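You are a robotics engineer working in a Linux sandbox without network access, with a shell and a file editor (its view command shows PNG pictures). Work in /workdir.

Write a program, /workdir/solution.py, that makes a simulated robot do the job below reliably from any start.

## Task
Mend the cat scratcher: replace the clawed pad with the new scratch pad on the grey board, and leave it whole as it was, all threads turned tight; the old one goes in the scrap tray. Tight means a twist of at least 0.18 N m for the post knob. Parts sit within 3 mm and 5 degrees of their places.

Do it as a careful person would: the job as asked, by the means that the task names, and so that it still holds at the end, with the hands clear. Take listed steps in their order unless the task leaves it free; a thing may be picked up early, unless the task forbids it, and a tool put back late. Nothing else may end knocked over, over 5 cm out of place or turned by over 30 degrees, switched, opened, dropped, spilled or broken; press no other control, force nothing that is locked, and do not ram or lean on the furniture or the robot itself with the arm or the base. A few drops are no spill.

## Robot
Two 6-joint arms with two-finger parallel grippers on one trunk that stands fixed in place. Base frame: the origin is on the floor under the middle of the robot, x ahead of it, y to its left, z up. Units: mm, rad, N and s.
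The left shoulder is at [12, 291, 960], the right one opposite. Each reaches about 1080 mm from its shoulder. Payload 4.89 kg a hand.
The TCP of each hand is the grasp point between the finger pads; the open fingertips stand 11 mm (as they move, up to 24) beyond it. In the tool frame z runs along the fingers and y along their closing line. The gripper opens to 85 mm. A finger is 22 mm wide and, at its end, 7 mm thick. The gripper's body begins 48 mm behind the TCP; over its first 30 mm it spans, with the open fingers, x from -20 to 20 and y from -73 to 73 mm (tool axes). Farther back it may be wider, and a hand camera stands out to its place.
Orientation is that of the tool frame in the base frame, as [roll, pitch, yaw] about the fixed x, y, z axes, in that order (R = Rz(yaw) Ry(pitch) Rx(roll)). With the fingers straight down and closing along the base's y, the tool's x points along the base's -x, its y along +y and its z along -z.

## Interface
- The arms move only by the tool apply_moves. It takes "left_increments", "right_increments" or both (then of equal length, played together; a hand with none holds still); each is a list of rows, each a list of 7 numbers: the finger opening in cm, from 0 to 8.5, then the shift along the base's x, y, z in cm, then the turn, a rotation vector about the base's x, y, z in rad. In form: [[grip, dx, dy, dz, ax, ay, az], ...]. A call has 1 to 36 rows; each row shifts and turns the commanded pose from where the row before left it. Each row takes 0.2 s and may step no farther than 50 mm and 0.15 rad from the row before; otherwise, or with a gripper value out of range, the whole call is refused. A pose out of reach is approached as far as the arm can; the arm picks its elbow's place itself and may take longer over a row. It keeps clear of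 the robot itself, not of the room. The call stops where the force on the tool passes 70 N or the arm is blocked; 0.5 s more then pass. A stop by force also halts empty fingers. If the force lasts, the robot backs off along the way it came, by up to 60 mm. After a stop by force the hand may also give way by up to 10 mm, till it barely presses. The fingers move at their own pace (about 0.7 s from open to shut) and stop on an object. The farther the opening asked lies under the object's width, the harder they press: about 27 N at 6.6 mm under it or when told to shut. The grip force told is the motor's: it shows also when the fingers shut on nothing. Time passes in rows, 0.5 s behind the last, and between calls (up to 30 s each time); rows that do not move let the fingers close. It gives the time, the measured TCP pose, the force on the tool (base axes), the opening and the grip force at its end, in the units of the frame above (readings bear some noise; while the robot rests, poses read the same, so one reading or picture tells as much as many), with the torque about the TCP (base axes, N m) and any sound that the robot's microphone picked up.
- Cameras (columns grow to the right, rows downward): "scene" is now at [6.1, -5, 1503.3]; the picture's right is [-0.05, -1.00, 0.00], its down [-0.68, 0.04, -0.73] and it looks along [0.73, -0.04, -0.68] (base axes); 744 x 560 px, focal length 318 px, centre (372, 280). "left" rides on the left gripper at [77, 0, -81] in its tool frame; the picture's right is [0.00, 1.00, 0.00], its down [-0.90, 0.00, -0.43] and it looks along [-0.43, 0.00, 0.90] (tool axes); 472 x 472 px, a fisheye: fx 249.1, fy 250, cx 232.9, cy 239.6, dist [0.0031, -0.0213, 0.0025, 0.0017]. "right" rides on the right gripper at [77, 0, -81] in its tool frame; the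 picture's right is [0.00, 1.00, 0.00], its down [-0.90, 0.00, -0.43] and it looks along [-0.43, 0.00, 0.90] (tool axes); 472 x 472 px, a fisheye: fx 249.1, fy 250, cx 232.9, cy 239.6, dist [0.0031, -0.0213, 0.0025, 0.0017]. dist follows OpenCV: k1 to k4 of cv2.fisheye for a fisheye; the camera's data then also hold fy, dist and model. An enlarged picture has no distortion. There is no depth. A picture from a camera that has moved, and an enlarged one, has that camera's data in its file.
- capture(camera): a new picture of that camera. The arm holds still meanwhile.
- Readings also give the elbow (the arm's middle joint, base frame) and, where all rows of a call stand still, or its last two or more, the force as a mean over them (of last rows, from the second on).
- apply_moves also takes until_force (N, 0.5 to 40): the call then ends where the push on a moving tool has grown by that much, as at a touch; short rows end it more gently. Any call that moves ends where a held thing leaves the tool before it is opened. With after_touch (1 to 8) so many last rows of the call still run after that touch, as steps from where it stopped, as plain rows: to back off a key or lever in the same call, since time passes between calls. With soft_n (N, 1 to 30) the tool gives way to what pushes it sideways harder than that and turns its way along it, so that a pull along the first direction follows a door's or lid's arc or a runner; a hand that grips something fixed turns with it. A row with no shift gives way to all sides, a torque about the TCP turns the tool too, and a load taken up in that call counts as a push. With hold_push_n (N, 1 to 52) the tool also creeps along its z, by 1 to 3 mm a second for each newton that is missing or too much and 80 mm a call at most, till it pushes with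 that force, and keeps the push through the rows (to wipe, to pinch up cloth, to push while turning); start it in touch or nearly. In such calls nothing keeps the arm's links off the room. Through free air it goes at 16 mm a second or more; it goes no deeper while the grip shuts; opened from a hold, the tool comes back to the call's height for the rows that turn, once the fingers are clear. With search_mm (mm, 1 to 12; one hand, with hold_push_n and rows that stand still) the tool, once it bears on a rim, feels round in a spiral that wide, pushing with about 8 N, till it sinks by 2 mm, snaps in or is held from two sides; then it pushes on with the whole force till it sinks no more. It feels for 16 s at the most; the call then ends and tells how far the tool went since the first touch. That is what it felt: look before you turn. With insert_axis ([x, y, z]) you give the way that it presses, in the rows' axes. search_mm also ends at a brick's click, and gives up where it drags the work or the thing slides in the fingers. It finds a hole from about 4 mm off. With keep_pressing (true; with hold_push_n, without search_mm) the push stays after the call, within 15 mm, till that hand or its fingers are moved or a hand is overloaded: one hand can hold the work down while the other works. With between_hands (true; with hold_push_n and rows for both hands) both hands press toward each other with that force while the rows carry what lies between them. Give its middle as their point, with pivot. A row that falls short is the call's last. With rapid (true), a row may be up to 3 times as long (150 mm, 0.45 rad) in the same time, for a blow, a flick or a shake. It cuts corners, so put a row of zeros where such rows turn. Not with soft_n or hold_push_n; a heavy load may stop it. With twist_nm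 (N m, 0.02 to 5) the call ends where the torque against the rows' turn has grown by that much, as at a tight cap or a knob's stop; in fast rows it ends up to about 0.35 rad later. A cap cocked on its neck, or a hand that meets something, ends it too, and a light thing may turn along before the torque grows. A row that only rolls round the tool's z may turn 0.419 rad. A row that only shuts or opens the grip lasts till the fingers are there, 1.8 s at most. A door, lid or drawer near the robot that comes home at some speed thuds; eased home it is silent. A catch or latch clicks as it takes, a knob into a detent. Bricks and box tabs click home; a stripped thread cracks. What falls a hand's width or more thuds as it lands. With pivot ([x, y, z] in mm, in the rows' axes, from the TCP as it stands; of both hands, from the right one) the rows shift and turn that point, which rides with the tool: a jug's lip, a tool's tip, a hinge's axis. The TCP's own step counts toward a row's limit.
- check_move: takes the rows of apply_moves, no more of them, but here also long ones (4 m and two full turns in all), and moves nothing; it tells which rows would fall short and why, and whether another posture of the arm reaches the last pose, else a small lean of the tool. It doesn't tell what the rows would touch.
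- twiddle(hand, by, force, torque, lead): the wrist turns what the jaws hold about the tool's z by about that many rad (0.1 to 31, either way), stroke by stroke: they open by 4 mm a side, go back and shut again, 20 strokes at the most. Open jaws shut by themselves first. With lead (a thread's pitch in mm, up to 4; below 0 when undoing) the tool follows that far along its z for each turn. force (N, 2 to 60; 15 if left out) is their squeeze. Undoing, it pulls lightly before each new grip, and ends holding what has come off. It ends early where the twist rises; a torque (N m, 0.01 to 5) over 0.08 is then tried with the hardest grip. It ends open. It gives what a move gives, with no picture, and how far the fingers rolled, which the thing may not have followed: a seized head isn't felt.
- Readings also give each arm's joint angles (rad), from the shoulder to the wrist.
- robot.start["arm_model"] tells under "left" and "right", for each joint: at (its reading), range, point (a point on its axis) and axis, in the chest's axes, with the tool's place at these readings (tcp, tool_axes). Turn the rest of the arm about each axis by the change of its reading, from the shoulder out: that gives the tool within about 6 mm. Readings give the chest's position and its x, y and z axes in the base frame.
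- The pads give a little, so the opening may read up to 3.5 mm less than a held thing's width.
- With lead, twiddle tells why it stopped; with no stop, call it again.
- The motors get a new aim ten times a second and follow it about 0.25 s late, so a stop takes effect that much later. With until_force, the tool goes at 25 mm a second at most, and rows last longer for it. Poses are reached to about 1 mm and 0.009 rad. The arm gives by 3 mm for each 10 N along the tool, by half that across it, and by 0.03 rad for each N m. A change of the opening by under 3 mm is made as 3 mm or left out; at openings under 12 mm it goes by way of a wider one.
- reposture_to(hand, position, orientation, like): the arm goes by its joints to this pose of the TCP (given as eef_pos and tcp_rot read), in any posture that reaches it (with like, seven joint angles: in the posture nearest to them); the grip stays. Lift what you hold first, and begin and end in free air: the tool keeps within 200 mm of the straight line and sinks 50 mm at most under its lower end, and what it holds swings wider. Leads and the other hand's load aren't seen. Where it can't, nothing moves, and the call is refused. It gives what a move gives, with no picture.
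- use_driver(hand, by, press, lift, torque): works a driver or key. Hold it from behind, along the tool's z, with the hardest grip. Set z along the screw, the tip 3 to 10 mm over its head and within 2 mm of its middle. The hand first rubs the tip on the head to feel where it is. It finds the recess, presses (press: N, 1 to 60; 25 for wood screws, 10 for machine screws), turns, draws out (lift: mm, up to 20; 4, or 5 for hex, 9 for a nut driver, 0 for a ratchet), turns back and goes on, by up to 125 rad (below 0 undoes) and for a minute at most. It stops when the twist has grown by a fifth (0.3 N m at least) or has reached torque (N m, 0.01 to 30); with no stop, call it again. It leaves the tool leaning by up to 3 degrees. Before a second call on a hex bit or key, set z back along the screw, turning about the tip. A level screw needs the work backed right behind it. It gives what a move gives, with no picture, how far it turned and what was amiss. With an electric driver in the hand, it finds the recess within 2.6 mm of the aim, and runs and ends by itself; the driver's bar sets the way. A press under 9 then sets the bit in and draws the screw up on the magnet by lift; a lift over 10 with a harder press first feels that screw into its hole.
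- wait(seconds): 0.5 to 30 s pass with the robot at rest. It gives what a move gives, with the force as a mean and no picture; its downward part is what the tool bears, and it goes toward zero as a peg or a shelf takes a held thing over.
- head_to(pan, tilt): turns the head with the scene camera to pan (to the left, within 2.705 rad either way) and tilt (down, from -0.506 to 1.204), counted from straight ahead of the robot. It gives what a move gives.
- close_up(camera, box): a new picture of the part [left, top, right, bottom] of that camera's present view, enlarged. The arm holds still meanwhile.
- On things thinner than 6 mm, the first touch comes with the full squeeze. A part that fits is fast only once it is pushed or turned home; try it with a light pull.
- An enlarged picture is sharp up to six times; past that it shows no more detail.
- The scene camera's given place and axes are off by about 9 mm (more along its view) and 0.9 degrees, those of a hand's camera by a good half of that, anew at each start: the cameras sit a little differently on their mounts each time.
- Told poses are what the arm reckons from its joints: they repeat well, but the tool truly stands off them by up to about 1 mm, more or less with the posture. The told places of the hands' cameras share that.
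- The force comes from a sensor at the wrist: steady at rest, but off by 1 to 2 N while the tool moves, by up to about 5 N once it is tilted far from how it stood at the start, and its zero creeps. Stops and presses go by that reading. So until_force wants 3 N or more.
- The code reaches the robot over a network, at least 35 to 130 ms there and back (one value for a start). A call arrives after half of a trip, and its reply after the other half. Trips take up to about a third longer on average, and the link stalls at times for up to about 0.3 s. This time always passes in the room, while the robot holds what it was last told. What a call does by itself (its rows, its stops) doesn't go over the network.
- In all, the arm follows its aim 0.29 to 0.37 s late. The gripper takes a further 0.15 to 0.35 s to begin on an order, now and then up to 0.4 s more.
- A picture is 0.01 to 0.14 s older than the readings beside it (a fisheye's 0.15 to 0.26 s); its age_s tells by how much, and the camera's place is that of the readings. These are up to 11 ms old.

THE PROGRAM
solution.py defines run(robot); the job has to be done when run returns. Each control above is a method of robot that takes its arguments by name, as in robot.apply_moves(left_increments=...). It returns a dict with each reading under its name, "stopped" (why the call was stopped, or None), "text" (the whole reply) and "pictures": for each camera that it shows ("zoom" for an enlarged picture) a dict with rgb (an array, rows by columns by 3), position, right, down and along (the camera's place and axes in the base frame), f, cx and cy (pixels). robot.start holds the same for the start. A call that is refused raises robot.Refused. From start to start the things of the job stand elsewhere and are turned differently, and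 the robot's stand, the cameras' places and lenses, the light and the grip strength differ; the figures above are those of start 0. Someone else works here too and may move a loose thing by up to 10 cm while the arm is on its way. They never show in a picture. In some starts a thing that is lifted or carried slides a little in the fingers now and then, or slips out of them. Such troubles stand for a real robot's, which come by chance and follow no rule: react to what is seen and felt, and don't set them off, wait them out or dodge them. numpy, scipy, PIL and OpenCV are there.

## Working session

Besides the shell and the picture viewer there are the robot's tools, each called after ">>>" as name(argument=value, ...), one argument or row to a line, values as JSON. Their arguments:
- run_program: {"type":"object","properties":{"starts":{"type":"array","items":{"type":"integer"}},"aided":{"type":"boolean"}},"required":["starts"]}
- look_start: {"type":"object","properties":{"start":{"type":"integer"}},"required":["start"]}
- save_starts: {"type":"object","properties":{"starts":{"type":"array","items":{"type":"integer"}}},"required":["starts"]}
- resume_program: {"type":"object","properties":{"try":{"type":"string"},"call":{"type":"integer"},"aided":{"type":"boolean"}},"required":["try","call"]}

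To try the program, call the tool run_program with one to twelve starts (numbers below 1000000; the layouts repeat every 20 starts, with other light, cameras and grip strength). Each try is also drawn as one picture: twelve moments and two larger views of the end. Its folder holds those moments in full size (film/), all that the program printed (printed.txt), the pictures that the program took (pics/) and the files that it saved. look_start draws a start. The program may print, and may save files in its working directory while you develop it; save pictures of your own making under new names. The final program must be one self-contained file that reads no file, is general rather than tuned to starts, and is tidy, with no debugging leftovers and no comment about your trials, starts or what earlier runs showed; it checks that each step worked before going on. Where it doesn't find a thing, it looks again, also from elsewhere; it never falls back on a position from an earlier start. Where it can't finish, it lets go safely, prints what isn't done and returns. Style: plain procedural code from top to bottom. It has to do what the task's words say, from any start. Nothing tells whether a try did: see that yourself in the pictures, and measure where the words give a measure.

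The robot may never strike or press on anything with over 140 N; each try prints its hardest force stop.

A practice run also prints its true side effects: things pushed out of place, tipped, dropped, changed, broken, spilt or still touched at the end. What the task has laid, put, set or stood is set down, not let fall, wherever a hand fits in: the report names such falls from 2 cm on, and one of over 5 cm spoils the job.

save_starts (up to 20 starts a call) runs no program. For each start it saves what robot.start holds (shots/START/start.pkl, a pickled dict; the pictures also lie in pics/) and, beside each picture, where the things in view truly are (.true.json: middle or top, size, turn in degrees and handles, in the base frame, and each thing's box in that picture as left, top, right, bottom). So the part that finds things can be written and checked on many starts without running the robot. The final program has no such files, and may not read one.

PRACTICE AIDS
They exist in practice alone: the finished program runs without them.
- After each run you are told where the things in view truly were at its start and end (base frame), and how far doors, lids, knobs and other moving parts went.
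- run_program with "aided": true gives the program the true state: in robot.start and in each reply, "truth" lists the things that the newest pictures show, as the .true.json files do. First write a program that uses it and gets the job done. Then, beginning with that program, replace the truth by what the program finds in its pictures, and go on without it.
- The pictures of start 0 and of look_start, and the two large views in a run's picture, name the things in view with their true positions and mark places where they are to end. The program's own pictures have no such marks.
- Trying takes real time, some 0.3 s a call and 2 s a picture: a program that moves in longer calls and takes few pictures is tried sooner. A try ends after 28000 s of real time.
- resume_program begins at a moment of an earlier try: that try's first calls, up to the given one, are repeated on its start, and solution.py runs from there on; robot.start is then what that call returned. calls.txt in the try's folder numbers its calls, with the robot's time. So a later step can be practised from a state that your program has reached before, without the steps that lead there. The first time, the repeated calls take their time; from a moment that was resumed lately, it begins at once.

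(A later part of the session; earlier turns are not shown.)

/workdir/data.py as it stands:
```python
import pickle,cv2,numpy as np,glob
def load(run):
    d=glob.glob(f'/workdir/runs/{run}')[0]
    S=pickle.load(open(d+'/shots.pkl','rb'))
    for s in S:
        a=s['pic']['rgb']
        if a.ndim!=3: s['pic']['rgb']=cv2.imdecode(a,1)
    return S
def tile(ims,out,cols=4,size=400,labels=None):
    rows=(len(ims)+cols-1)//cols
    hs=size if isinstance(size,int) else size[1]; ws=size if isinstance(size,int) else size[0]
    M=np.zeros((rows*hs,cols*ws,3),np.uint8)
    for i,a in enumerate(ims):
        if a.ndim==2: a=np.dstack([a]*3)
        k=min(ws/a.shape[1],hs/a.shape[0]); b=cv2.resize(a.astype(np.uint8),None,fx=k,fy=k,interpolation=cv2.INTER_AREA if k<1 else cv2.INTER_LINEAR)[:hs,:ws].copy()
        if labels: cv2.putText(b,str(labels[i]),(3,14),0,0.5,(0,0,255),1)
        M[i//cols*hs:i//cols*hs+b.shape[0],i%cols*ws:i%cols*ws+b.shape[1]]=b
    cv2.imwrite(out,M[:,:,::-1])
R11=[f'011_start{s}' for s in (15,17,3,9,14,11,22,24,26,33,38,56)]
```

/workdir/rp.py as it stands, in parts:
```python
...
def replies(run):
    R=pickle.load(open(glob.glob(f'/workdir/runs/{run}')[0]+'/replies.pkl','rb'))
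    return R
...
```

```bash
cd /workdir && sed -n 800,1250p core.py
```

```text
    """Sets the held thing down on a bare spot of the table."""
    thing = job.held
    for _ in range(3):
        spot = choose_spot(thing, [hand]) if spot is None else spot
        if spot is None:
            break
        yaw = grip_yaw(hand, thing, spot)[0]
        fly(hand, spot[:3] + about_z(yaw).apply(thing.grip) + 35 * UP, about_z(yaw))
        if lower_onto(hand, spot, yaw):
            return
        job.kept_free.append(spot)
        spot = None
    raise GiveUp(f"the {thing.name} cannot be set down")


def scrap(hand):
    """Lays the held pad in the scrap tray."""
    pad, tray = job.held, job.tray
    for side in (1, -1, 1, -1):
        yaw = grip_yaw(hand, pad, tray.pose)[0]
        aside = about_z(yaw).apply([0, 190, 0])
        aside *= side * np.sign(aside[:2] @ (job.post - tray.pose[:3])[:2])
        fly(hand, within_reach(hand, np.r_[tray.pose[:2], job.clear] + aside), about_z(yaw))
        if not seek(look(hand), tray, tray.pose, 160):
            continue
        goal = upright([*tray.pose[:2], job.table + 4], tray.pose[3])
        yaw = grip_yaw(hand, pad, goal)[0]
        fly(hand, goal[:3] + about_z(yaw).apply(pad.grip) + 55 * UP, about_z(yaw))
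        pose, support = refit(look(hand), tray, tray.pose)
        if support > 0.4 and apart(pose, goal) < 10 and lower_onto(hand, goal, yaw):
            if not seek(look(hand), tray, goal, 60) or apart(tray.pose, pad.pose) > 25:
                raise Retry("the clawed pad does not lie in the tray")
            return
    park(hand)
    locate(tray)
    raise Retry("the tray is not where it was")


def feel_onto_post(hand, seated, turn):
    """Lowers the held thing over the post till the hand is at seated, trying round about wherever
    it meets the post's end. Returns whether it went down."""
    thing = job.held
    is_knob = thing is job.knob
    travel = job.post[2] + STUD_LENGTH * is_knob - thing.seat
    rim, spacing = seated[2] + travel, 1.5 if is_knob else 2.3
    ring = [about_z(k * np.pi / 3).apply([spacing, 0, 0]) for k in (0, 3, 1, 4, 2, 5)]
    settle_at(hand, np.r_[seated[:2], rim + 8 + STUD_LENGTH * (not is_knob)], turn)
    if apart(hand_pose(hand)[0], seated) > 1.5:
        return False
    move_to_height(hand, rim + 5, step=3, until_force=3.5)
    if hand_pose(hand)[0][2] > rim + 8:
        return False
    for shift in [0 * UP] + ring:
        move(hand, np.r_[(seated + shift)[:2], rim + 5], turn)
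        move_to_height(hand, rim - 10, step=1, until_force=3.5)
        if hand_pose(hand)[0][2] < rim - min(7, travel - 3.5):
            break
        move_to_height(hand, rim + 5)
    else:
        return False
    for _ in range(2):
        if hand_pose(hand)[0][2] > seated[2] + 3.5:
            move_to_height(hand, seated[2] - 6, step=3, until_force=6)
    return hand_pose(hand)[0][2] < seated[2] + 12


def put_on_post(hand):
    """Lowers the held thing over the post onto its seat and checks how it sits."""
    thing = job.held
    for _ in range(3):
        yaw = grip_yaw(hand, thing, upright(job.post, thing.yaw))[0]
        above = np.r_[job.post[:2], job.clear] + about_z(yaw).apply([0 if thing.is_round else 35, 0, 0])
        sides = [above + about_z(yaw).apply([0, side * (55 if thing.is_round else 80), 0]) for side in (-1, 1)]
        fly(hand, within_reach(hand, max(sides, key=lambda side: spare_reach(hand, side))), about_z(yaw))
        if not sight_stud(hand):
            find_post(hand)
            continue
        seat = np.r_[job.post[:2], thing.seat]
        position, turn = hand_pose_for(seat, yaw, pose_in_hand(hand))
        move(hand, np.r_[position[:2], max(job.clear, position[2] + job.post[2] + 30 - thing.seat)], turn)
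        if feel_onto_post(hand, *hand_pose_for(seat, yaw, pose_in_hand(hand))):
            break
        lift_off_post(hand)
    else:
        park(hand)
        raise Retry(f"the {thing.name} does not go onto the post")
    let_go(hand)
    thing.pose, thing.on_post = upright([*job.post[:2], thing.seat], yaw), True
    move_to_height(hand, job.clear, step=20)
    view = study_post(hand, thing)
    if not thing.on_post:
        raise Retry(f"the {thing.name} is not on the post")
    if not thing.is_round:
        follow_scratcher(yaw_beneath(view, thing) - thing.beneath)
        if abs(wrap(thing.pose[3] - thing.yaw, np.pi)) > np.radians(2):
            raise Retry(f"the {thing.name} sits askew")


def follow_scratcher(turned):
    """Turns the pads' places along with the scratcher if that has been shifted since they were noted."""
    if apart(job.post, job.noted_post) > 4:
        for pad in job.things:
            if pad.shape is PAD_SHAPE:
                pad.yaw, pad.beneath = pad.yaw + turned, pad.beneath + turned
    job.noted_post = job.post


def find_again(thing):
    """Finds a thing whose place is in doubt: on the post if it was near there, else loose."""
    if job.held:
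        park(job.hand)
        return
    if hand_pose(job.hand)[0][2] < job.clear - 3:
        move(job.hand, within_reach(job.hand, np.r_[hand_pose(job.hand)[0][:2], job.clear]), step=20)
    here = hand_pose(job.hand)[0]
    if thing.on_post or apart(here, job.post) < 60:
        study_post(job.main, thing)
    if not thing.on_post:
        locate(thing)


def deliver(thing, put, goal=None):
    """Takes a thing and has put set it down. If no hand reaches both it and the goal, it changes
    hands by way of the table. Whatever goes wrong, the thing is found again and taken anew."""
    for attempt in range(7):
        try:
            if attempt or thing.pose is None:
                find_again(thing)
            for _ in range(2):
                direct = choose_hand(thing, [thing.pose] if goal is None else [thing.pose, goal()])
                hand = direct or choose_hand(thing, [thing.pose])
                if hand is None:
                    raise GiveUp(f"the {thing.name} is out of reach")
                take(hand, thing)
                if direct:
                    put(hand)
                    return
                job.kept_free = []
                park(hand, choose_spot(thing, SIDE))
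        except Retry as trouble:
            print(f"Trying again: {trouble}.")
    raise GiveUp(f"the {thing.name} could not be moved")


def fit_back(thing):
    deliver(thing, put_on_post, lambda: upright(job.post, thing.yaw))


# ---------------------------------------------------------------- the knob

def straddle_knob(hand, yaw):
    """Brings the open fingers round the knob on its stud. Returns how far it stands over its seat."""
    knob = job.knob
    for _ in range(4):
        job.opening[hand] = 2 * knob.radius + 20
        grip_point = knob.pose[:3] + knob.grip
        if np.linalg.norm(hand_pose(hand)[0] - grip_point) > 6:
            fly(hand, np.r_[grip_point[:2], job.clear], about_z(easy_yaw(hand, job.post)))
            if move(hand, grip_point, step=5, until_force=6):
                move_to_height(hand, job.clear)
        roll_to(hand, yaw)
        pose, support = fit(look(hand, knob.pose[:3] + 15 * UP, 42), knob.shape, knob.pose, [4, 4, 2, 0, 0, 0], 5)
        if support > 0.6 and np.linalg.norm(hand_pose(hand)[0] - pose[:3] - knob.grip) < 6:
            knob.pose, job.post = pose, np.r_[pose[:2], job.post[2]]
            if apart(hand_pose(hand)[0], pose) > 0.4 or abs(hand_pose(hand)[0][2] - grip_point[2]) > 1.5:
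                settle_at(hand, pose[:3] + knob.grip, about_z(yaw))
            return pose[2] - job.post[2]
        job.opening[hand] = 85
        fly(hand, within_reach(hand, job.post + 130 * UP), about_z(easy_yaw(hand, job.post)))
        seat = spot_cap(look(hand))
        if seat is not None:
            knob.pose[:2] = seat[:2]
            job.post = np.r_[seat[:2], job.post[2]]
    raise GiveUp("the knob is not to be seen on the post")


def grip_knob(hand, squeeze):
    """Shuts the fingers on the knob and bears down a little, which keeps the base from creeping."""
    set_fingers(hand, 2 * job.knob.radius - squeeze)
    if not is_gripping(hand):
        raise Retry("the fingers missed the knob")
    play(hand, [(-PRESS * UP, 0 * UP)])


def turn_knob(hand, angle, step, **options):
    """Turns the gripped knob along its thread; above zero undoes it."""
    count = int(abs(angle) / step) + 1
    return play(hand, [(UP * THREAD_PITCH * angle / count / (2 * np.pi), UP * angle / count)] * count, **options)


def release_knob(hand):
    set_fingers(hand, 2 * job.knob.radius + 20)


def unscrew_knob():
    """Undoes the knob stroke by stroke till a light pull brings it off, and parks it."""
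    hand, knob = job.main, job.knob
    knob.pose, knob.on_post = upright(job.post), True
    for stroke in range(16):
        start = easy_yaw(hand, job.post) - ROLL_RANGE
        rise = straddle_knob(hand, start)
        grip_knob(hand, HARD)
        if stroke == 0:
            job.seated = rise
        turn_knob(hand, 0.6, 0.4 if stroke else 0.1)
        turn_knob(hand, 2 * ROLL_RANGE - 0.6, 0.4)
        if rise - job.seated > THREAD_LENGTH - 1.5:
            play(hand, [(PRESS * UP, 0 * UP)] + still(1))
            height = hand_pose(hand)[0][2]
            if not move_to_height(hand, height + 10, step=1, until_force=3):
                break
            move_to_height(hand, height)
        release_knob(hand)
        knob.pose[2] += 1
    else:
        raise GiveUp("the knob does not come off its thread")
    job.held = knob
    try:
        move_to_height(hand, job.clear, step=10)
        park(hand)
    except Retry as trouble:
        print(f"Trying again: {trouble}.")
        find_again(knob)
        if knob.on_post:
            deliver(knob, park)


def screw_knob_down():
    """Runs the knob down its thread, slowly near the seat, till it bears."""
    hand, knob = job.main, job.knob
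    for _ in range(20):
        gap = straddle_knob(hand, easy_yaw(hand, job.post) + ROLL_RANGE) - job.seated
        quick = np.clip((gap - 0.9) / THREAD_PITCH * 2 * np.pi, 0, 2 * ROLL_RANGE)
        grip_knob(hand, GENTLE)
        bears = quick > 0.1 and turn_knob(hand, -quick, 0.4, twist_nm=0.15)
        if not bears and quick < 2 * ROLL_RANGE - 0.1:
            bears = turn_knob(hand, quick - 2 * ROLL_RANGE, 0.1, twist_nm=0.12)
        release_knob(hand)
        knob.pose[2] -= 0.5 if bears else 1
        if bears and twist_tight(hand):
            return
    raise GiveUp("the knob does not go tight")


def twist_tight(hand):
    """Tightens the knob in small steps, reading the twist at rest. Returns whether it is tight."""
    gap = straddle_knob(hand, easy_yaw(hand, job.post) + 1.0) - job.seated
    if gap > 2:
        return False
    zero = job.reading[hand + "_moment"][2]
    grip_knob(hand, HARD)
    twists = []
    for _ in range(40):
        play(hand, [(0 * UP, -0.04 * UP)] + still(1))
        twists.append(abs(job.reading[hand + "_moment"][2] - zero))
        firm = len(twists) > 1 and min(twists[-2:]) > TIGHT_TWIST
        slipping = len(twists) > 7 and np.mean(twists[-8:]) > 0.23 and np.mean(twists[-4:]) < np.mean(twists[-8:-4]) + 0.01
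        if firm or slipping:
            break
    release_knob(hand)
    return firm or slipping


# ---------------------------------------------------------------- the job

def prepare(robot):
    vars(job).clear()
    job.robot, job.reading = robot, robot.start
    job.hand, job.held, job.clear, job.kept_free = "left", None, 0, []
    job.opening = {hand: 85 for hand in SIDE}
    job.whole = {camera: view_of(picture) for camera, picture in robot.start["pictures"].items()}
    job.mount = {}
    for hand in SIDE:
        position, turn = hand_pose(hand)
        job.mount[hand] = turn.inv().apply(job.whole[hand].eye - position), turn.inv().apply(job.whole[hand].axes)
    job.knob = new_thing("post knob", KNOB_SHAPE, 26)
    job.collar = new_thing("collar", COLLAR_SHAPE, 24)
    job.tray = new_thing("scrap tray", TRAY_SHAPE, roughness=5)
    job.new = new_pad("new pad")
    job.things = [job.knob, job.collar, job.tray, job.new]


def with_retries(step, *arguments):
    for _ in range(3):
        try:
            return step(*arguments)
        except Retry as trouble:
            print(f"Trying again: {trouble}.")
            reason = str(trouble)
    raise GiveUp(reason)


def uncover_pad(height):
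    """Studies the pad that is uppermost on the post, and notes its place."""
    pad = new_pad("pad")
    pad.seat = height
    for pad.roughness in (1, 4):
        view = study_post(job.main, pad)
        if pad.on_post:
            break
    else:
        raise Retry("no pad is to be seen on the post")
    clawed = is_clawed(view, pad.pose)
    pad.name, pad.roughness = ("clawed pad", 5) if clawed else ("good pad", 1)
    pad.beneath = yaw_beneath(view, pad)
    return pad, clawed


def mend():
    knob, collar, tray, new = job.knob, job.collar, job.tray, job.new
    with_retries(survey)
    for thing in (tray, new):
        if thing.pose is None:
            locate(thing)
    knob.seat, collar.seat = job.post[2] + THREAD_LENGTH, job.post[2] - collar.height
    handover = choose_spot(new_pad("pad"), SIDE)
    if handover is not None and min(spare_reach(hand, np.r_[job.post[:2], job.clear]) for hand in SIDE) < 30:
        job.kept_free = [handover]

    with_retries(unscrew_knob)
    collar.pose, collar.on_post = upright([*job.post[:2], collar.seat]), True
    deliver(collar, park)
    good_pads = []
    for level in range(1, 5):
        pad, clawed = with_retries(uncover_pad, collar.seat - level * new.height)
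        if good_pads:
            follow_scratcher(pad.pose[3] - good_pads[-1].beneath)
        job.noted_post, pad.yaw = job.post, pad.pose[3]
        job.things.append(pad)
        if clawed:
            break
        deliver(pad, park)
        good_pads.append(pad)
    else:
        raise GiveUp("no clawed pad was found")
    deliver(pad, scrap, lambda: tray.pose)
    job.to_do.pop(0)

    new.seat, new.yaw, new.beneath = pad.seat, pad.yaw, pad.beneath
    fit_back(new)
    job.to_do.pop(0)
    for thing in good_pads[::-1] + [collar, knob]:
        fit_back(thing)
    job.to_do.pop(0)
    with_retries(screw_knob_down)
    job.to_do.pop(0)


def run(robot):
    prepare(robot)
    job.to_do = ["taking the clawed pad to the scrap tray", "fitting the new pad",
                 "putting the other parts back", "tightening the knob"]
    try:
        mend()
        print("The scratcher is mended.")
    except (GiveUp, Retry, robot.Refused) as trouble:
        print(f"Stopped: {trouble}. Not done: {', '.join(job.to_do)}.")
    try:
        if job.held:
            park(job.hand)
    except (GiveUp, Retry) as trouble:
        print(f"While setting the load down: {trouble}.")
    if not job.held:
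        set_fingers(job.hand, max(job.opening[job.hand], 60))
        go_home(job.hand)
```

```bash
cd /workdir && cat dev.py mk.sh lg.sh; ls runs | tail -14; grep -n "until_force" runs/017_start118/log.txt | head -12; cat runs/017_start118/printed.txt | head -30
```

```text
# ================================================================ development wrapper
import pickle, time, traceback, functools
REPLAY = None
LOG, REPLIES, DEPTH, TRUTH = [], [], [0], [[]]
def log(*a):
    LOG.append(f"[{len(REPLIES):3d} {job.reading['time'] if hasattr(job,'reading') else 0:6.1f}] " + "  " * DEPTH[0] + " ".join(str(x) for x in a))
def r1(v): return np.round(np.asarray(v, float), 1).tolist()
def fmt(p): return None if p is None else f"{r1(p[:3])} {r1(np.degrees(p[3:]))}"
def pack(r):
    r = dict(r)
    r["pictures"] = {k: dict(p, rgb=cv2.imencode(".png", p["rgb"])[1]) for k, p in (r.get("pictures") or {}).items()}
    return r
def unpack(r):
    r = dict(r)
    r["pictures"] = {k: dict(p, rgb=cv2.imdecode(p["rgb"], 1)) for k, p in r["pictures"].items()}
    return r
class Proxy:
    def __init__(s, robot, old=None, upto=0):
        s.robot, s.old, s.upto = robot, old, upto
        s.start = unpack(old[0][2]) if old else robot.start
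        s.Refused = robot.Refused
        REPLIES.append(("start", {}, pack(s.start)))
    def __getattr__(s, name):
        def call(**kw):
            n = len(REPLIES)
            if n <= s.upto:
                assert s.old[n][0] == name, (n, name, s.old[n][0])
                r = unpack(s.old[n][2])
            else:
                r = getattr(s.robot, name)(**kw)
            keep = pack(r if name in ("capture", "close_up") else dict(r, pictures={}))
            REPLIES.append((name, kw, keep))
            if r.get("truth"): TRUTH[0] = r["truth"]
            for l in r.get("text", "").split("\n"):
                if "heard" in l or "short" in l: log("TEXT", l[:200])
            if name == "apply_moves":
                h = "left" if "left_increments" in kw else "right"
                o = {k: v for k, v in kw.items() if "incr" not in k}
                if o or r["stopped"]:
                    log("mv", h[0], o, "STOP " + r["stopped"][:60] if r["stopped"] else "", r[h + "_eef_pos"], "F", r[h + "_ft_force"], "Mz", r[h + "_moment"][2], "w", r[h + "_grip_width"])
            return r
        return call
def true_near(p, thing):
    key = {"post knob": "knob", "collar": "collar", "scrap tray": "scrap"}.get(thing.name, "pad")
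    T = [t for t in TRUTH[0] if key in t["name"]]
    if not T or p is None: return ""
    c = p[:3] + (thing.height / 2 if key != "scrap" else 35) * UP
    t = min(T, key=lambda t: np.linalg.norm(np.array(t.get("centre", t.get("top"))) - c))
    return f"| err {r1(c - t.get('centre', t.get('top')))} yaw {'' if thing.is_round else round(np.degrees(wrap(p[3] - np.radians(t['yaw'] + 90 * (key == 'scrap')), np.pi)), 1)} tilt {t.get('tilt')} ({t['name']})"
def true_post():
    T = [t for t in TRUTH[0] if "base" in t["name"]]
    return f"| err {r1(job.post[:2] - T[0]['centre'][:2])} base yaw {T[0]['yaw']}" if T else ""
def short(a):
    return a.name if isinstance(a, SimpleNamespace) and hasattr(a, "name") else a if isinstance(a, str) else r1(a) if isinstance(a, (float, np.ndarray)) else getattr(a, "__name__", "")
def trace(name, after=None, enter=True):
    f = globals()[name]
    @functools.wraps(f)
    def g(*a, **k):
        if enter: log(name, *[short(x) for x in a])
        DEPTH[0] += enter
        try:
            r = f(*a, **k)
        except Exception as e:
            log("!!", name, type(e).__name__, e); raise
        finally:
            DEPTH[0] -= enter
        if after: log("=" + name, after(r, *a))
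        return r
    globals()[name] = g
def in_hand_log(r, hand):
    p, t = hand_pose(hand); w = np.r_[p + t.apply(r[:3]), (t * turn_of(r)).as_euler("xyz")[2], 0, 0]
    return f"{fmt(r)} support {LASTFIT[0]:.2f} {true_near(w, job.held)}"
LASTFIT = [0]
_best = best_fit
def best_fit(fits):
    r = _best(fits); LASTFIT[0] = r[1]; return r
_fit = fit
def fit(*a, **k):
    r = _fit(*a, **k); LASTFIT[:] = [r[1], r[0]]; return r
for n in ("deliver", "take", "park", "scrap", "put_on_post", "find_again", "locate", "find_post", "unscrew_knob", "screw_knob_down", "uncover_pad"): trace(n)
trace("survey", lambda r: f"post {r1(job.post)} {true_post()} main {job.main} err {[(h, r1(job.error[h][:3]), r1(np.degrees(job.error[h][3:]))) for h in SIDE]} tray {fmt(job.tray.pose)} new {fmt(job.new.pose)}")
trace("seek", lambda r, v, t, *a: f"{r} {t.name} {fmt(t.pose)} merit {LASTFIT[0]:.2f} {true_near(t.pose, t)}", False)
trace("sight_stud", lambda r, h: f"{r} {r1(job.post)} support {LASTFIT[0]:.2f} {true_post()}", False)
trace("fit_on_post", lambda r, v, t, *a: f"{t.name} {fmt(r[0])} support {r[1]:.2f} {true_near(r[0], t)}", False)
trace("pose_in_hand", in_hand_log, False)
trace("straddle_knob", lambda r, *a: f"rise {r:.2f} support {LASTFIT[0]:.2f} {fmt(job.knob.pose)} {true_near(job.knob.pose, job.knob)} {true_post()}", False)
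trace("is_clawed", lambda r, *a: r, False)
trace("twist_tight", lambda r, h: (r, [(x[2][h + "_moment"][2]) for x in REPLIES[-45:] if x[0] == "apply_moves" and len(x[1][h + "_increments"]) == 2 and abs(x[1][h + "_increments"][0][6] + 0.04) < 1e-6], true_post()))
trace("set_fingers", lambda r, h, o: f"{o} w {job.reading[h + '_grip_width']} gf {job.reading[h + '_gripper_force']} F {job.reading[h + '_ft_force']} at {job.reading[h + '_eef_pos']} lastfit {LASTFIT[0]:.2f} {fmt(LASTFIT[1])}", False)
trace("choose_hand", lambda r, t, p: f"{r} grip {t.grip[0]}", False)
trace("feel_onto_post", lambda r, h, s, t: f"{r} INSERT seated {r1(s)} at {r1(hand_pose(h)[0])}")
_run = run
def run(robot):
    t0 = time.time()
    old = pickle.load(open(f"/workdir/runs/{REPLAY[0]}/replies.pkl", "rb")) if REPLAY else None
    try:
        _run(Proxy(robot, old, REPLAY[1] if REPLAY else 0))
    except Exception:
        print(traceback.format_exc()[-1500:])
    finally:
        open("log.txt", "w").write("\n".join(LOG) + "\n")
        pickle.dump(REPLIES, open("replies.pkl", "wb"))
        print("calls", len(REPLIES) - 1, "sim", job.reading["time"], "real", round(time.time() - t0))
#!/bin/bash
# mk.sh [run call]
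cat /workdir/core.py /workdir/dev.py > /workdir/solution.py
if [ -n "$1" ]; then sed -i "s/^REPLAY = None/REPLAY = ('$1', $2)/" /workdir/solution.py; fi
python -m pyflakes /workdir/core.py 2>/dev/null; python -c "import ast;ast.parse(open('/workdir/solution.py').read())"
#!/bin/bash
# lg.sh run from to
awk -v a=$2 -v b=$3 '{n=substr($0,2,3)+0; if(n>=a&&n<=b) print}' /workdir/runs/$1/log.txt | sed -E 's/\[0.0, 0.0, 0.0\]//g; s/stopped in row//; s/hand\): the force on the tool change//; s/yaw  tilt/tilt/; s/([0-9]\.[0-9]{2})[0-9]+/\1/g; s/ +/ /g' | cut -c1-${4:-210}
016_start117
016_start118
016_start119
016_start120
017_start103
017_start106
017_start107
017_start109
017_start111
017_start113
017_start114
017_start116
017_start117
017_start118
3:[ 38   70.4]   mv l {'until_force': 4} STOP stopped in row 19 (left hand): the force on the tool changed [766.0, 74.5, 988.9] F [-1.1, 0.6, 0.4] Mz 0.02 w 0.0
8:[ 41   79.3]   mv l {'until_force': 6}  [765.8, 74.5, 960.6] F [-0.5, -0.4, -0.2] Mz 0.02 w 58.5
29:[108  193.2]   mv l {'until_force': 3} STOP stopped in row 7 (left hand): the force on the tool changed  [766.8, 75.1, 974.2] F [-1.1, -0.4, 0.8] Mz 0.0 w 37.6
33:[121  216.0]   mv l {'until_force': 3}  [766.4, 75.3, 980.0] F [-0.6, 0.9, -1.2] Mz 0.0 w 38.1
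36:[127  229.1]     mv l {'until_force': 7} STOP stopped in row 15 (left hand): the force on the tool changed [666.9, 210.2, 764.2] F [-0.4, 0.8, 0.7] Mz 0.02 w 38.1
44:[140  247.7]     mv l {'until_force': 6}  [765.1, 76.0, 942.7] F [0.1, 0.4, -0.1] Mz 0.03 w 70.0
46:[144  253.7]     mv l {'until_force': 6}  [765.0, 76.0, 997.7] F [-0.1, 0.0, -1.4] Mz 0.0 w 50.8
49:[149  263.1]     mv l {'until_force': 7} STOP stopped in row 15 (left hand): the force on the tool changed [833.4, 229.8, 762.5] F [0.2, 1.1, -0.5] Mz 0.02 w 50.3
62:[164  283.2]     mv l {'until_force': 6}  [731.9, 84.7, 916.5] F [-0.2, 0.9, -0.4] Mz 0.03 w 72.4
64:[168  291.0]     mv l {'until_force': 6}  [731.5, 84.4, 998.0] F [0.2, 0.7, -0.3] Mz -0.01 w 52.9
67:[173  303.1]     mv l {'until_force': 7} STOP stopped in row 14 (left hand): the force on the tool changed [660.8, 485.4, 766.5] F [-0.5, 0.7, 0.3] Mz 0.03 w 52.9
84:[197  335.3]     mv l {'until_force': 6}  [774.2, 110.6, 885.5] F [0.3, 0.6, -0.9] Mz 0.03 w 72.1
Trying again: the fingers did not get round the new pad.
The scratcher is mended.
calls 521 sim 880.8 real 3388
```

```bash
cd /workdir && ./lg.sh 017_start118 40 128 200; python - <<'E'
import pickle,numpy as np
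R=pickle.load(open('runs/017_start118/replies.pkl','rb'))
for i in range(96,123):
    n,kw,r=R[i]
    if n=='apply_moves':
        rows=np.array(kw['left_increments'])
        print(i,len(rows),np.round(rows[:,1:].sum(0),2),rows[0,0],r['left_eef_pos'],r['left_ft_force'],r['left_moment'],r['left_grip_width'],r['stopped'] and r['stopped'][:30])
print(R[108][2]['text'][:1500] if R[108][0]=='apply_moves' else R[107][2]['text'][:1500])
E
```

```text
[ 41 79.3] mv l {'until_force': 6} [765.8, 74.5, 960.6] F [-0.5, -0.4, -0.2] Mz 0.02 w 58.5
[ 46 88.4] =straddle_knob rise 1.28 support 0.99 [767.0, 74.9, 935.5] | err [1.0, 0.9, 1.8] tilt 0 (post knob) | err [1.0, 0.9] base yaw -66.0
[ 47 89.7] =set_fingers 23.96 w 37.6 gf 32.1 F [0.5, -2.4, -0.5] at [767.0, 74.2, 961.5] lastfit 0.99 [767.0, 74.9, 935.5] 
[ 51 97.8] =set_fingers 57.96 w 58.5 gf 0.1 F [-0.6, 0.2, -0.3] at [766.7, 73.9, 962.0] lastfit 0.99 [767.0, 74.9, 935.5] 
[ 56 105.7] =straddle_knob rise 2.18 support 1.00 [766.9, 75.1, 936.4] | err [0.9, 1.1, 1.7] tilt 0 (post knob) | err [0.9, 1.1] base yaw -66.0
[ 57 107.3] =set_fingers 23.96 w 37.6 gf 32.2 F [-0.4, -0.7, -0.3] at [767.4, 74.4, 962.5] lastfit 1.00 [766.9, 75.1, 936.4] 
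[ 61 114.9] =set_fingers 57.96 w 58.5 gf 0.1 F [-0.4, 0.5, -0.1] at [767.4, 73.4, 963.6] lastfit 1.00 [766.9, 75.1, 936.4] 
[ 64 120.3] =straddle_knob rise 3.81 support 0.99 [767.0, 75.2, 938.0] | err [1.0, 1.2, 1.4] tilt 0 (post knob) | err [1.0, 1.2] base yaw -66.0
[ 65 121.9] =set_fingers 23.96 w 38.1 gf 31.5 F [0.5, -2.2, -0.4] at [767.2, 74.4, 964.3] lastfit 0.99 [767.0, 75.2, 938.0] 
[ 69 129.3] =set_fingers 57.96 w 58.0 gf 0.0 F [-0.9, -0.4, -1.2] at [767.4, 73.6, 965.3] lastfit 0.99 [767.0, 75.2, 938.0] 
[ 74 137.2] =straddle_knob rise 4.73 support 0.99 [766.8, 75.1, 938.9] | err [0.8, 1.1, 1.3] tilt 0 (post knob) | err [0.8, 1.1] base yaw -66.0
[ 75 138.8] =set_fingers 23.96 w 37.2 gf 31.9 F [-0.1, -1.6, -0.2] at [767.3, 74.3, 965.7] lastfit 0.99 [766.8, 75.1, 938.9] 
[ 79 146.2] =set_fingers 57.96 w 58.5 gf 0.0 F [-0.6, 0.1, -1.4] at [766.9, 73.9, 966.5] lastfit 0.99 [766.8, 75.1, 938.9] 
[ 84 154.2] =straddle_knob rise 6.05 support 0.99 [766.7, 75.0, 940.2] | err [0.7, 1.0, 1.6] tilt 0 (post knob) | err [0.7, 1.0] base yaw -66.0
[ 85 155.7] =set_fingers 23.96 w 37.6 gf 31.9 F [0.5, -2.3, -0.7] at [767.1, 74.5, 966.3] lastfit 0.99 [766.7, 75.0, 940.2] 
[ 89 163.0] =set_fingers 57.96 w 58.5 gf 0.1 F [-0.8, 0.2, -1.2] at [767.0, 73.8, 967.5] lastfit 0.99 [766.7, 75.0, 940.2] 
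[ 92 168.3] =straddle_knob rise 6.82 support 0.98 [767.0, 75.3, 941.0] | err [1.0, 1.3, 1.4] tilt 0 (post knob) | err [1.0, 1.3] base yaw -66.0
[ 93 169.7] =set_fingers 23.96 w 38.1 gf 32.0 F [0.1, -3.1, -0.8] at [766.8, 74.7, 966.7] lastfit 0.98 [767.0, 75.3, 941.0] 
[ 97 177.1] =set_fingers 57.96 w 58.0 gf 0.0 F [-0.7, 0.7, -1.2] at [767.1, 74.2, 967.9] lastfit 0.98 [767.0, 75.3, 941.0] 
[102 185.0] =straddle_knob rise 8.06 support 1.00 [767.1, 75.3, 942.3] | err [1.1, 1.3, 1.6] tilt 0 (post knob) | err [1.1, 1.3] base yaw -66.0
[103 186.6] =set_fingers 23.96 w 37.6 gf 31.8 F [1.4, -1.8, -0.6] at [766.9, 74.7, 967.8] lastfit 1.00 [767.1, 75.3, 942.3] 
[108 193.2] mv l {'until_force': 3} STOP 7 (left d [766.8, 75.1, 974.2] F [-1.1, -0.4, 0.8] Mz 0.0 w 37.6
[110 198.1] =set_fingers 57.96 w 58.5 gf 0.0 F [-0.8, 0.7, -0.3] at [766.5, 75.3, 968.6] lastfit 1.00 [767.1, 75.3, 942.3] 
[115 206.1] =straddle_knob rise 8.78 support 0.99 [767.2, 75.3, 943.0] | err [1.2, 1.3, 1.3] tilt 0 (post knob) | err [1.2, 1.3] base yaw -66.0
[116 207.6] =set_fingers 23.96 w 37.2 gf 31.8 F [1.1, -1.3, -0.2] at [766.9, 74.5, 969.4] lastfit 0.99 [767.2, 75.3, 943.0] 
[121 216.0] mv l {'until_force': 3} [766.4, 75.3, 980.0] F [-0.6, 0.9, -1.2] Mz 0.0 w 38.1
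[122 220.5] park left
[125 227.6] =pose_in_hand [-0.9, 0.5, -23.9] support 0.87 | err [0.2, 0.4, 0.5] tilt 0 (post knob)
[127 229.1] mv l {'until_force': 7} STOP 15 (left d [666.9, 210.2, 764.2] F [-0.4, 0.8, 0.7] Mz 0.02 w 38.1
96 1 [0. 0. 0. 0. 0. 0.] 5.79638324201106 [767.1, 74.2, 967.9] [-0.7, 0.7, -1.2] [-0.1, -0.1, 0.01] 58.0 None
97 15 [ 0.   0.   0.   0.   0.  -5.6] 5.79638324201106 [766.8, 75.6, 965.4] [-0.9, 0.4, -0.6] [-0.05, -0.13, 0.0] 58.0 None
99 3 [ 0.03 -0.03  0.29 -0.   -0.   -0.  ] 5.79638324201106 [766.7, 75.8, 968.6] [-0.4, 0.2, -0.8] [-0.04, -0.05, 0.01] 58.0 None
100 3 [ 0.04 -0.05 -0.03  0.    0.    0.  ] 5.79638324201106 [767.8, 74.8, 968.5] [-0.2, 0.2, -0.9] [-0.03, -0.02, 0.0] 58.0 None
101 3 [-0.07  0.05 -0.02 -0.   -0.   -0.01] 5.79638324201106 [766.7, 74.8, 967.6] [-0.2, 0.4, -0.8] [-0.08, -0.02, 0.01] 58.0 None
102 1 [0. 0. 0. 0. 0. 0.] 2.39638324201106 [766.9, 74.7, 967.8] [1.4, -1.8, -0.6] [-0.05, -0.04, 0.03] 37.6 None
103 1 [ 0.   0.  -0.3  0.   0.   0. ] 2.39638324201106 [767.0, 74.5, 967.7] [0.2, -3.3, 4.6] [0.0, -0.01, 0.05] 37.6 None
104 2 [0.   0.   0.01 0.   0.   0.6 ] 2.39638324201106 [766.7, 74.7, 967.7] [-0.1, -2.1, 5.6] [-0.05, 0.12, -0.02] 37.6 None
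105 13 [0.  0.  0.1 0.  0.  5. ] 2.39638324201106 [766.8, 74.7, 968.2] [0.6, -2.0, 2.6] [-0.19, 0.01, -0.01] 37.6 None
106 2 [0.  0.  0.3 0.  0.  0. ] 2.39638324201106 [766.6, 74.9, 969.0] [0.1, -2.1, -1.2] [-0.22, -0.01, 0.0] 37.6 None
107 11 [0. 0. 1. 0. 0. 0.] 2.39638324201106 [766.8, 75.1, 974.2] [-1.1, -0.4, 0.8] [-0.04, -0.11, 0.0] 37.6 stopped in row 7 (left hand): 
108 3 [ 0.    0.   -0.52  0.    0.    0.  ] 2.39638324201106 [766.7, 74.4, 968.4] [-0.5, -2.4, 1.4] [-0.1, -0.03, 0.05] 37.6 None
109 1 [0. 0. 0. 0. 0. 0.] 5.79638324201106 [766.5, 75.3, 968.6] [-0.8, 0.7, -0.3] [-0.11, -0.11, 0.02] 58.5 None
110 15 [ 0.   0.   0.   0.   0.  -5.6] 5.79638324201106 [766.5, 74.9, 967.9] [0.0, 0.6, -0.5] [-0.09, 0.0, 0.03] 58.5 None
112 3 [ 0.07  0.04  0.11  0.    0.   -0.  ] 5.79638324201106 [767.4, 76.0, 969.0] [-0.1, 0.6, -0.7] [-0.09, -0.02, 0.02] 58.5 None
113 3 [-0.02 -0.07 -0.    0.    0.   -0.  ] 5.79638324201106 [767.8, 75.0, 969.1] [0.5, 0.7, -0.3] [-0.12, 0.08, 0.01] 58.5 None
114 3 [-0.06  0.03 -0.01 -0.   -0.    0.  ] 5.79638324201106 [766.9, 75.1, 969.3] [0.1, 1.0, -0.3] [-0.15, 0.03, 0.0] 58.5 None
115 1 [0. 0. 0. 0. 0. 0.] 2.39638324201106 [766.9, 74.5, 969.4] [1.1, -1.3, -0.2] [-0.17, 0.02, 0.0] 37.2 None
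116 1 [ 0.   0.  -0.3  0.   0.   0. ] 2.39638324201106 [766.9, 74.5, 969.4] [0.4, -2.0, 4.7] [-0.13, 0.08, -0.02] 37.2 None
117 2 [0.   0.   0.01 0.   0.   0.6 ] 2.39638324201106 [766.4, 75.5, 967.6] [-0.4, -0.1, 2.6] [-0.07, -0.02, -0.48] 37.6 None
118 13 [0.  0.  0.1 0.  0.  5. ] 2.39638324201106 [766.2, 75.5, 969.0] [0.5, -0.8, -0.8] [0.1, 0.03, 0.0] 38.1 None
119 2 [0.  0.  0.3 0.  0.  0. ] 2.39638324201106 [766.2, 75.6, 970.6] [0.3, -0.2, -1.2] [0.01, 0.05, 0.01] 38.1 None
120 11 [0. 0. 1. 0. 0. 0.] 2.39638324201106 [766.4, 75.3, 980.0] [-0.6, 0.9, -1.2] [-0.14, -0.07, 0.0] 38.1 None
121 4 [0.   0.   1.82 0.   0.   0.  ] 2.39638324201106 [766.6, 75.5, 998.9] [-0.5, 0.5, -1.4] [-0.08, -0.06, 0.0] 38.1 None
122 21 [-10.06  13.51  -0.07   0.    -0.    -2.64] 2.39638324201106 [666.0, 210.2, 998.6] [-0.1, 0.2, -0.6] [-0.05, -0.01, 0.01] 38.1 None
time: 196.6
left_eef_pos: [766.7, 74.4, 968.4]
left_tcp_rot: [3.135, -0.002, -0.628]
left_ft_force: [-0.5, -2.4, 1.4]
left_mean force: [-0.15, -2.37, 1.04]
left_moment: [-0.1, -0.03, 0.05]
left_grip_width: 37.6
left_gripper_force: 31.6
left_joint angles: [0.281, 0.744, 0.0, 0.986, 1.73, 1.562, 2.794]
left_elbow: [334.9, 333.0, 1272.9]
right_eef_pos: [400.0, -600.6, 1061.4]
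right_tcp_rot: [-3.141, 0.007, 2.641]
right_ft_force: [-0.4, 0.4, 0.2]
right_mean force: [-0.25, 0.43, 0.24]
right_moment: [-0.08, -0.02, 0.01]
right_grip_width: 85.2
right_gripper_force: 0.0
right_joint angles: [-0.845, -0.305, 0.0, 2.037, 1.738, 1.569, -0.344]
right_elbow: [-20.1, -319.8, 1365.1]
left joints allow a turn about the tool's z of: [5.76, -0.175]
chest position: [0.1, -0.0, 960.1]
chest axes: [[1.0, 0.0, 0.0], [0.0, 1.0, 0.0001], [0.0, -0.0001, 1.0]]
head pan, tilt: [0.002, 0.752]
```

```bash
cd /workdir && for d in runs/01[4-7]*; do echo -n "$d: "; grep -E "straddle_knob|'until_force': 3\}" $d/log.txt | awk '/until_force/{printf "P(%s) ", ($0 ~ /STOP/ ? "stop":"free"); next} {for(i=1;i<=NF;i++) if($i=="rise") printf "%s ", $(i+1)}'; echo; done 2>/dev/null | cut -c1-170
```

```text
runs/014_start102: 0.51 1.67 2.62 3.73 4.75 6.38 7.72 P(free) P(stop) 7.40 6.33 4.90 3.82 2.64 1.54 0.73 -0.71 
runs/014_start103: 0.33 1.15 2.14 3.68 4.50 5.67 6.64 7.77 P(free) P(stop) 
runs/014_start104: 0.40 1.26 2.46 3.58 5.56 6.50 7.26 P(free) 7.76 6.50 5.43 4.38 2.87 2.16 0.97 0.24 
runs/014_start106: 0.24 1.09 2.36 3.80 4.92 5.93 6.98 P(free) P(stop) P(stop) P(stop) 
runs/014_start107: 1.00 2.04 3.31 4.30 5.64 6.42 7.68 P(free) 
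runs/014_start108: 0.10 1.41 2.48 3.60 4.71 6.00 6.82 P(free) 8.52 6.80 5.85 4.63 3.37 2.28 0.85 -0.37 
runs/014_start109: 1.45 2.30 3.67 4.62 5.96 6.92 7.90 8.94 P(free) 8.67 7.80 6.73 5.47 4.42 3.52 2.04 1.08 
runs/014_start110: 0.67 1.21 2.72 3.75 5.05 6.23 7.21 P(free) P(stop) 8.50 7.24 5.91 4.79 3.84 2.72 1.55 -0.29 
runs/014_start111: 1.55 2.62 3.47 4.68 6.01 6.89 8.04 9.03 P(free) 
runs/014_start112: 0.08 0.72 2.11 3.13 4.57 5.49 6.25 7.13 P(free) 7.14 5.91 4.77 3.59 2.59 1.74 0.31 0.27 
runs/014_start113: 0.45 1.34 2.58 3.67 5.17 5.87 6.99 P(free) 
runs/014_start5: -0.13 0.91 2.11 3.21 4.95 6.31 7.76 P(free) 8.50 7.09 6.07 4.85 3.61 2.59 1.62 0.86 
runs/015_start103: 
runs/015_start106: 
runs/015_start17: 
runs/016_start103: -0.22 1.40 2.97 3.84 4.70 5.70 7.34 P(free) 
runs/016_start106: 0.11 1.01 2.26 3.21 4.32 5.44 6.60 7.34 P(free) 
runs/016_start107: 1.23 2.41 3.18 4.48 5.78 6.75 7.84 P(free) P(stop) 8.75 8.03 6.82 5.32 4.71 3.08 2.00 -0.47 
runs/016_start111: 1.46 2.63 3.54 4.55 5.94 6.98 7.94 8.92 P(free) P(stop) P(stop) P(stop) P(stop) 
runs/016_start113: 0.45 1.54 2.57 3.31 4.89 6.09 6.80 7.78 P(free) 
runs/016_start114: 0.14 0.81 2.19 3.14 4.33 5.48 6.67 P(free) 
runs/016_start115: 0.49 1.39 2.43 3.73 4.78 5.85 7.84 P(free) 7.53 6.21 5.08 4.10 2.99 1.93 0.81 0.10 
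runs/016_start116: 0.16 0.93 2.00 3.60 4.49 5.64 6.53 7.79 P(free) 
runs/016_start117: -0.11 0.87 2.02 3.26 4.07 5.22 6.31 7.38 P(free) 
runs/016_start118: 1.12 2.42 3.20 4.28 5.65 6.73 7.82 P(free) 
runs/016_start119: 0.88 1.97 3.34 4.52 5.39 6.85 7.69 P(free) 8.74 7.54 6.31 5.54 4.12 2.88 2.01 -0.09 
runs/016_start120: 1.07 2.00 3.33 4.40 5.55 6.75 7.83 P(free) P(stop) 8.58 7.58 6.33 5.22 4.22 2.96 1.97 -0.50 
runs/017_start103: 0.62 1.33 2.62 3.57 4.64 5.60 6.99 7.67 P(free) 8.37 6.91 5.87 4.57 3.63 2.65 1.34 -0.48 
runs/017_start106: 0.03 1.02 1.94 3.41 4.21 5.03 6.26 7.29 P(free) 7.52 6.15 5.33 4.21 3.25 2.01 0.79 -0.59 
runs/017_start107: 1.32 2.34 3.58 4.71 5.46 6.89 7.96 P(free) 8.46 7.91 6.81 5.85 4.53 3.22 2.31 -0.15 
runs/017_start109: 1.68 2.76 3.84 4.91 6.05 7.07 8.21 P(free) 8.99 7.91 6.83 5.78 4.62 3.33 2.21 1.11 
runs/017_start111: 1.35 2.40 3.60 4.74 5.95 6.87 8.06 P(free) 8.97 7.62 6.30 5.48 4.25 3.37 1.93 1.20 
runs/017_start113: 0.42 1.38 2.50 3.66 4.99 6.15 7.11 P(free) 7.37 6.11 5.16 4.15 2.91 1.86 0.83 0.04 
runs/017_start114: 0.05 0.98 2.18 3.29 4.70 5.72 6.52 7.47 P(free) 8.13 6.72 5.52 4.58 2.89 1.85 0.65 -0.19 
runs/017_start116: 0.09 0.95 2.84 4.58 4.73 5.58 6.48 7.61 P(free) 7.53 6.48 5.52 3.98 2.52 1.98 0.79 0.02 
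runs/017_start117: 0.21 1.17 2.46 3.24 4.62 5.57 6.56 7.29 P(free) 7.48 6.24 5.10 3.80 2.93 2.17 0.90 -0.13 
runs/017_start118: 1.28 2.18 3.81 4.73 6.05 6.82 8.06 P(stop) 8.78 P(free) 8.47 7.26 6.11 4.90 4.19 2.81 1.61 0.99 
```

```bash
cd /workdir && grep -n "!! take" runs/017_start11[178]/log.txt | cut -c1-150; for r in 111; do n=$(grep -m1 "!! take" runs/017_start$r/log.txt | cut -c2-4); ./lg.sh 017_start$r $((n-14)) $((n+45)) 200; done
```

```text
runs/017_start111/log.txt:41:[125  227.4]     !! take Retry the fingers did not get round the collar
runs/017_start111/log.txt:50:[138  242.7]     !! take Retry the fingers did not get round the collar
runs/017_start117/log.txt:120:[257  432.8]     !! take Retry the fingers did not get round the good pad
runs/017_start118/log.txt:99:[226  394.6]     !! take Retry the fingers did not get round the new pad
[112 210.2] =set_fingers 55.96 w 56.5 gf 0.0 F [0.1, 0.8, 0.0] at [728.7, -79.5, 767.2] lastfit 0.96 [-2.1, -0.8, -25.0] 
[114 212.4] =seek True post knob [727.3, -80.0, 739.2] [0.0, 0.6, 0.3] merit 0.95 | err [-1.7, -1.0, -0.4] tilt 0 (post knob)
[114 212.4] deliver collar park
[114 212.4] =choose_hand left grip 0.0
[114 212.4] take left collar
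[118 218.1] =sight_stud True [829.4, 52.9, 933.7] support 1.00 | err [-1.6, -1.1] base yaw -103.0
[119 218.1] =fit_on_post collar [829.8, 52.4, 918.4] support 0.85 | err [-1.2, -1.6, -1.6] tilt 0 (post collar)
[123 222.8] mv l {'until_force': 6} [829.7, 52.2, 942.9] F [-0.6, 0.1, -0.1] Mz 0.02 w 70.3
[125 227.4] !! take Retry the fingers did not get round the collar
[125 227.4] find_again collar
[128 230.8] =sight_stud True [829.0, 52.8, 933.7] support 1.00 | err [-2.0, -1.2] base yaw -103.0
[129 230.8] =fit_on_post collar [829.4, 52.3, 918.3] support 0.90 | err [-1.6, -1.7, -1.7] tilt 0 (post collar)
[129 230.8] =choose_hand left grip 0.0
[129 230.8] take left collar
[131 232.7] =sight_stud True [829.3, 52.8, 933.7] support 0.99 | err [-1.7, -1.2] base yaw -103.0
[132 232.7] =fit_on_post collar [829.5, 52.3, 918.5] support 0.87 | err [-1.5, -1.7, -1.5] tilt 0 (post collar)
[136 238.1] mv l {'until_force': 6} [830.0, 52.8, 942.5] F [0.2, 0.5, -0.4] Mz 0.04 w 70.3
[138 242.7] !! take Retry the fingers did not get round the collar
[138 242.7] find_again collar
[141 246.0] =sight_stud True [829.3, 52.9, 933.7] support 0.98 | err [-1.7, -1.1] base yaw -103.0
[142 246.0] =fit_on_post collar [829.6, 52.4, 918.4] support 0.81 | err [-1.4, -1.6, -1.6] tilt 0 (post collar)
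[142 246.0] =choose_hand left grip 0.0
[142 246.0] take left collar
[144 247.9] =sight_stud True [829.2, 52.9, 933.7] support 1.00 | err [-1.8, -1.1] base yaw -103.0
[145 247.9] =fit_on_post collar [829.4, 52.4, 918.6] support 0.85 | err [-1.6, -1.6, -1.4] tilt 0 (post collar)
[147 250.5] mv l {'until_force': 6} [829.4, 52.7, 942.1] F [-0.4, -0.3, -0.6] Mz 0.02 w 70.3
[150 256.6] =set_fingers 46.45 w 52.1 gf 22.3 F [-0.1, 0.8, 0.1] at [829.5, 52.3, 942.9] lastfit 0.99 [829.6, 52.3, 918.5] 
[151 256.6] mv l {'until_force': 6} [829.2, 52.1, 997.3] F [0.2, 0.2, -1.1] Mz 0.0 w 52.1
[151 260.2] park left
[154 265.4] =pose_in_hand [0.5, -1.1, -24.0] [0.0, 0.0, -0.5] support 1.00 | err [-1.5, -1.6, -0.7] tilt 0 (post collar)
[156 266.9] mv l {'until_force': 7} STOP 15 (left d [665.5, -10.4, 762.3] F [0.0, 0.2, -0.4] Mz 0.02 w 51.7
[158 273.4] =set_fingers 69.95 w 70.8 gf 0.0 F [-0.2, 0.4, -0.3] at [665.7, -10.3, 762.9] lastfit 1.00 [0.5, -1.1, -24.0] [0.0, 0.0, -0.5]
[160 275.6] =seek True collar [665.2, -11.7, 738.6] [0.0, -0.2, 0.2] merit 0.97 | err [-1.8, -1.7, -1.4] tilt 0 (post collar)
[160 275.6] uncover_pad 889.7
[164 281.6] =sight_stud True [829.4, 52.9, 933.7] support 1.00 | err [-1.6, -1.1] base yaw -103.0
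[165 281.6] =fit_on_post pad [828.7, 52.3, 889.7] [187.1, 0.0, 0.0] support 0.84 | err [-2.3, -1.7, -0.3] yaw 0.1 tilt 0 (scratch pad)
[168 285.6] =sight_stud True [829.1, 52.8, 933.7] support 0.98 | err [-1.9, -1.2] base yaw -103.0
[169 285.6] =fit_on_post pad [829.4, 52.5, 889.7] [6.8, 0.0, 0.0] support 0.89 | err [-1.6, -1.5, -0.3] yaw -0.2 tilt 0 (scratch pad)
[169 285.6] =is_clawed False
[169 285.6] =fit_on_post pad [829.1, 53.6, 859.7] [96.6, 0.0, 0.0] support 0.50 | err [-1.9, -0.4, -0.3] yaw -0.4 tilt 0 (clawed pad)
[169 285.6] deliver good pad park
[169 285.6] =choose_hand left grip 0.0
[169 285.6] take left good pad
```

```bash
cd /workdir && cat rp.py t14.py | head -70; ./lg.sh 017_start117 245 262 200; ./lg.sh 017_start118 215 232 200
```

```text
import pickle,cv2,numpy as np,glob
def replies(run):
    R=pickle.load(open(glob.glob(f'/workdir/runs/{run}')[0]+'/replies.pkl','rb'))
    return R
def pic(R,i):
    P=R[i][2]['pictures'];k='zoom' if 'zoom' in P else R[i][1]['camera'];p=dict(P[k]);p['rgb']=cv2.imdecode(p['rgb'],1);return p
if __name__=='__main__':
    import sys
    from data import tile
    R=replies(sys.argv[1]);a,b=int(sys.argv[2]),int(sys.argv[3])
    I=[i for i in range(a,min(b+1,len(R))) if R[i][0] in('capture','close_up')]
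    tile([pic(R,i)['rgb'] for i in I],'/workdir/v/a.png',min(len(I),4),400,I);print(I)
from rp import *
from core import *
from data import tile
import core as C, re
def errs(run):
    l=[x for x in open(f'runs/{run}/log.txt') if '=survey' in x][0]
    E=eval(re.search(r"err (\[\('left.*?\)\]) tray",l).group(1))
    return {h:np.r_[a,np.radians(b)] for h,a,b in E}
def draw(v,shape,pose,col=(0,255,0)):
    im=v.rgb.astype(np.uint8).copy()
    for cloud,_ in shape:
        for p in outline(v,cloud,np.array(pose,float))[1]: cv2.circle(im,tuple(int(x) for x in p*16),12,col,-1,cv2.LINE_AA,4)
    return im
if __name__=='__main__':
    ims=[]
    for run,i,j in [('013_start0',47,100),('013_start17',46,91)]:
        R=replies(run);E=errs(run)
        for k in(i,j):
            while R[k][0]!='close_up':k-=1
            h=R[k][1]['camera'];v=corrected(view_of(pic(R,k)),E[h]);print(v.rgb.shape,v.focal)
            m=k
            while h+'_eef_pos' not in R[m][2]: m-=1
            p=np.array(R[m][2][h+'_eef_pos'])
            pose,s=fit(v,KNOB_SHAPE,upright(p-[0,0,26]),[4,4,2,0,0,0],5);print(pose[:3]-p,s)
            ims.append(draw(v,KNOB_SHAPE,pose))
    tile(ims,'v/a.png',2,700)
[245 411.8] =set_fingers 71.94 w 72.4 gf 0.0 F [0.2, -0.2, 0.1] at [751.6, 23.8, 883.5] lastfit 0.82 [39.4, 0.2, -20.9] [1.4, 0.0, -7.1]
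[248 415.5] =sight_stud True [773.2, -4.3, 934.3] support 1.00 | err [-0.8, -0.3] base yaw -72.0
[249 415.5] =fit_on_post new pad [772.2, -4.6, 860.3] [127.5, 0.0, 0.0] support 0.86 | err [-0.8, -1.6, 0.3] yaw -0.5 tilt 0 (scratch pad)
[249 415.5] =fit_on_post pad [772.5, -4.4, 830.3] [228.1, 0.0, 0.0] support 0.64 | err [-0.5, -0.4, 0.3] yaw 0.1 tilt 0 (scratch pad)
[249 415.5] deliver good pad put_on_post <lambda>
[249 415.5] =choose_hand left grip -35.0
[249 415.5] take left good pad
[253 426.9] =seek True good pad [675.3, 143.6, 738.9] [45.6, 0.6, 0.3] merit 0.86 | err [0.3, -1.4, -1.1] yaw -0.4 tilt 0 (scratch pad)
[255 428.7] mv l {'until_force': 6} [650.8, 118.4, 765.0] F [0.7, -0.5, -0.5] Mz 0.01 w 72.0
[257 432.8] !! take Retry the fingers did not get round the good pad
[257 432.8] find_again good pad
[258 436.4] locate good pad
[261 440.3] =seek True good pad [729.9, 171.2, 732.9] [51.5, -3.5, -9.8] merit 0.84 | err [5.9, -1.8, -7.1] yaw 1.5 tilt 0 (scratch pad)
[261 440.3] =choose_hand left grip -35.0
[261 440.3] take left good pad
[215 373.2] =seek True scrap tray [766.9, 357.6, 742.7] [7.3, 0.0, 0.0] merit 0.87 | err [-1.1, 0.6, 20.7] yaw 0.3 tilt 0 (scrap tray)
[215 373.2] deliver new pad put_on_post <lambda>
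[215 373.2] =choose_hand right grip -35.0
[215 373.2] take right new pad
[220 386.3] =seek True new pad [754.7, -239.6, 745.4] [103.4, -0.4, 0.3] merit 0.86 | err [-1.3, -0.6, -0.6] yaw 0.4 tilt 0 (scratch pad)
[224 391.0] mv r {'until_force': 6} STOP 8 (right d [746.7, -205.5, 790.5] F [-0.8, -0.7, 2.4] Mz -0.05 w 72.4
[226 394.6] !! take Retry the fingers did not get round the new pad
[226 394.6] find_again new pad
[227 398.2] locate new pad
[230 402.9] =seek True new pad [805.6, -220.7, 744.9] [102.5, 0.3, -1.7] merit 0.89 | err [-1.4, -1.7, -1.1] yaw 0.5 tilt 0 (scratch pad)
[230 402.9] =choose_hand right grip 35.0
[230 402.9] take right new pad
```

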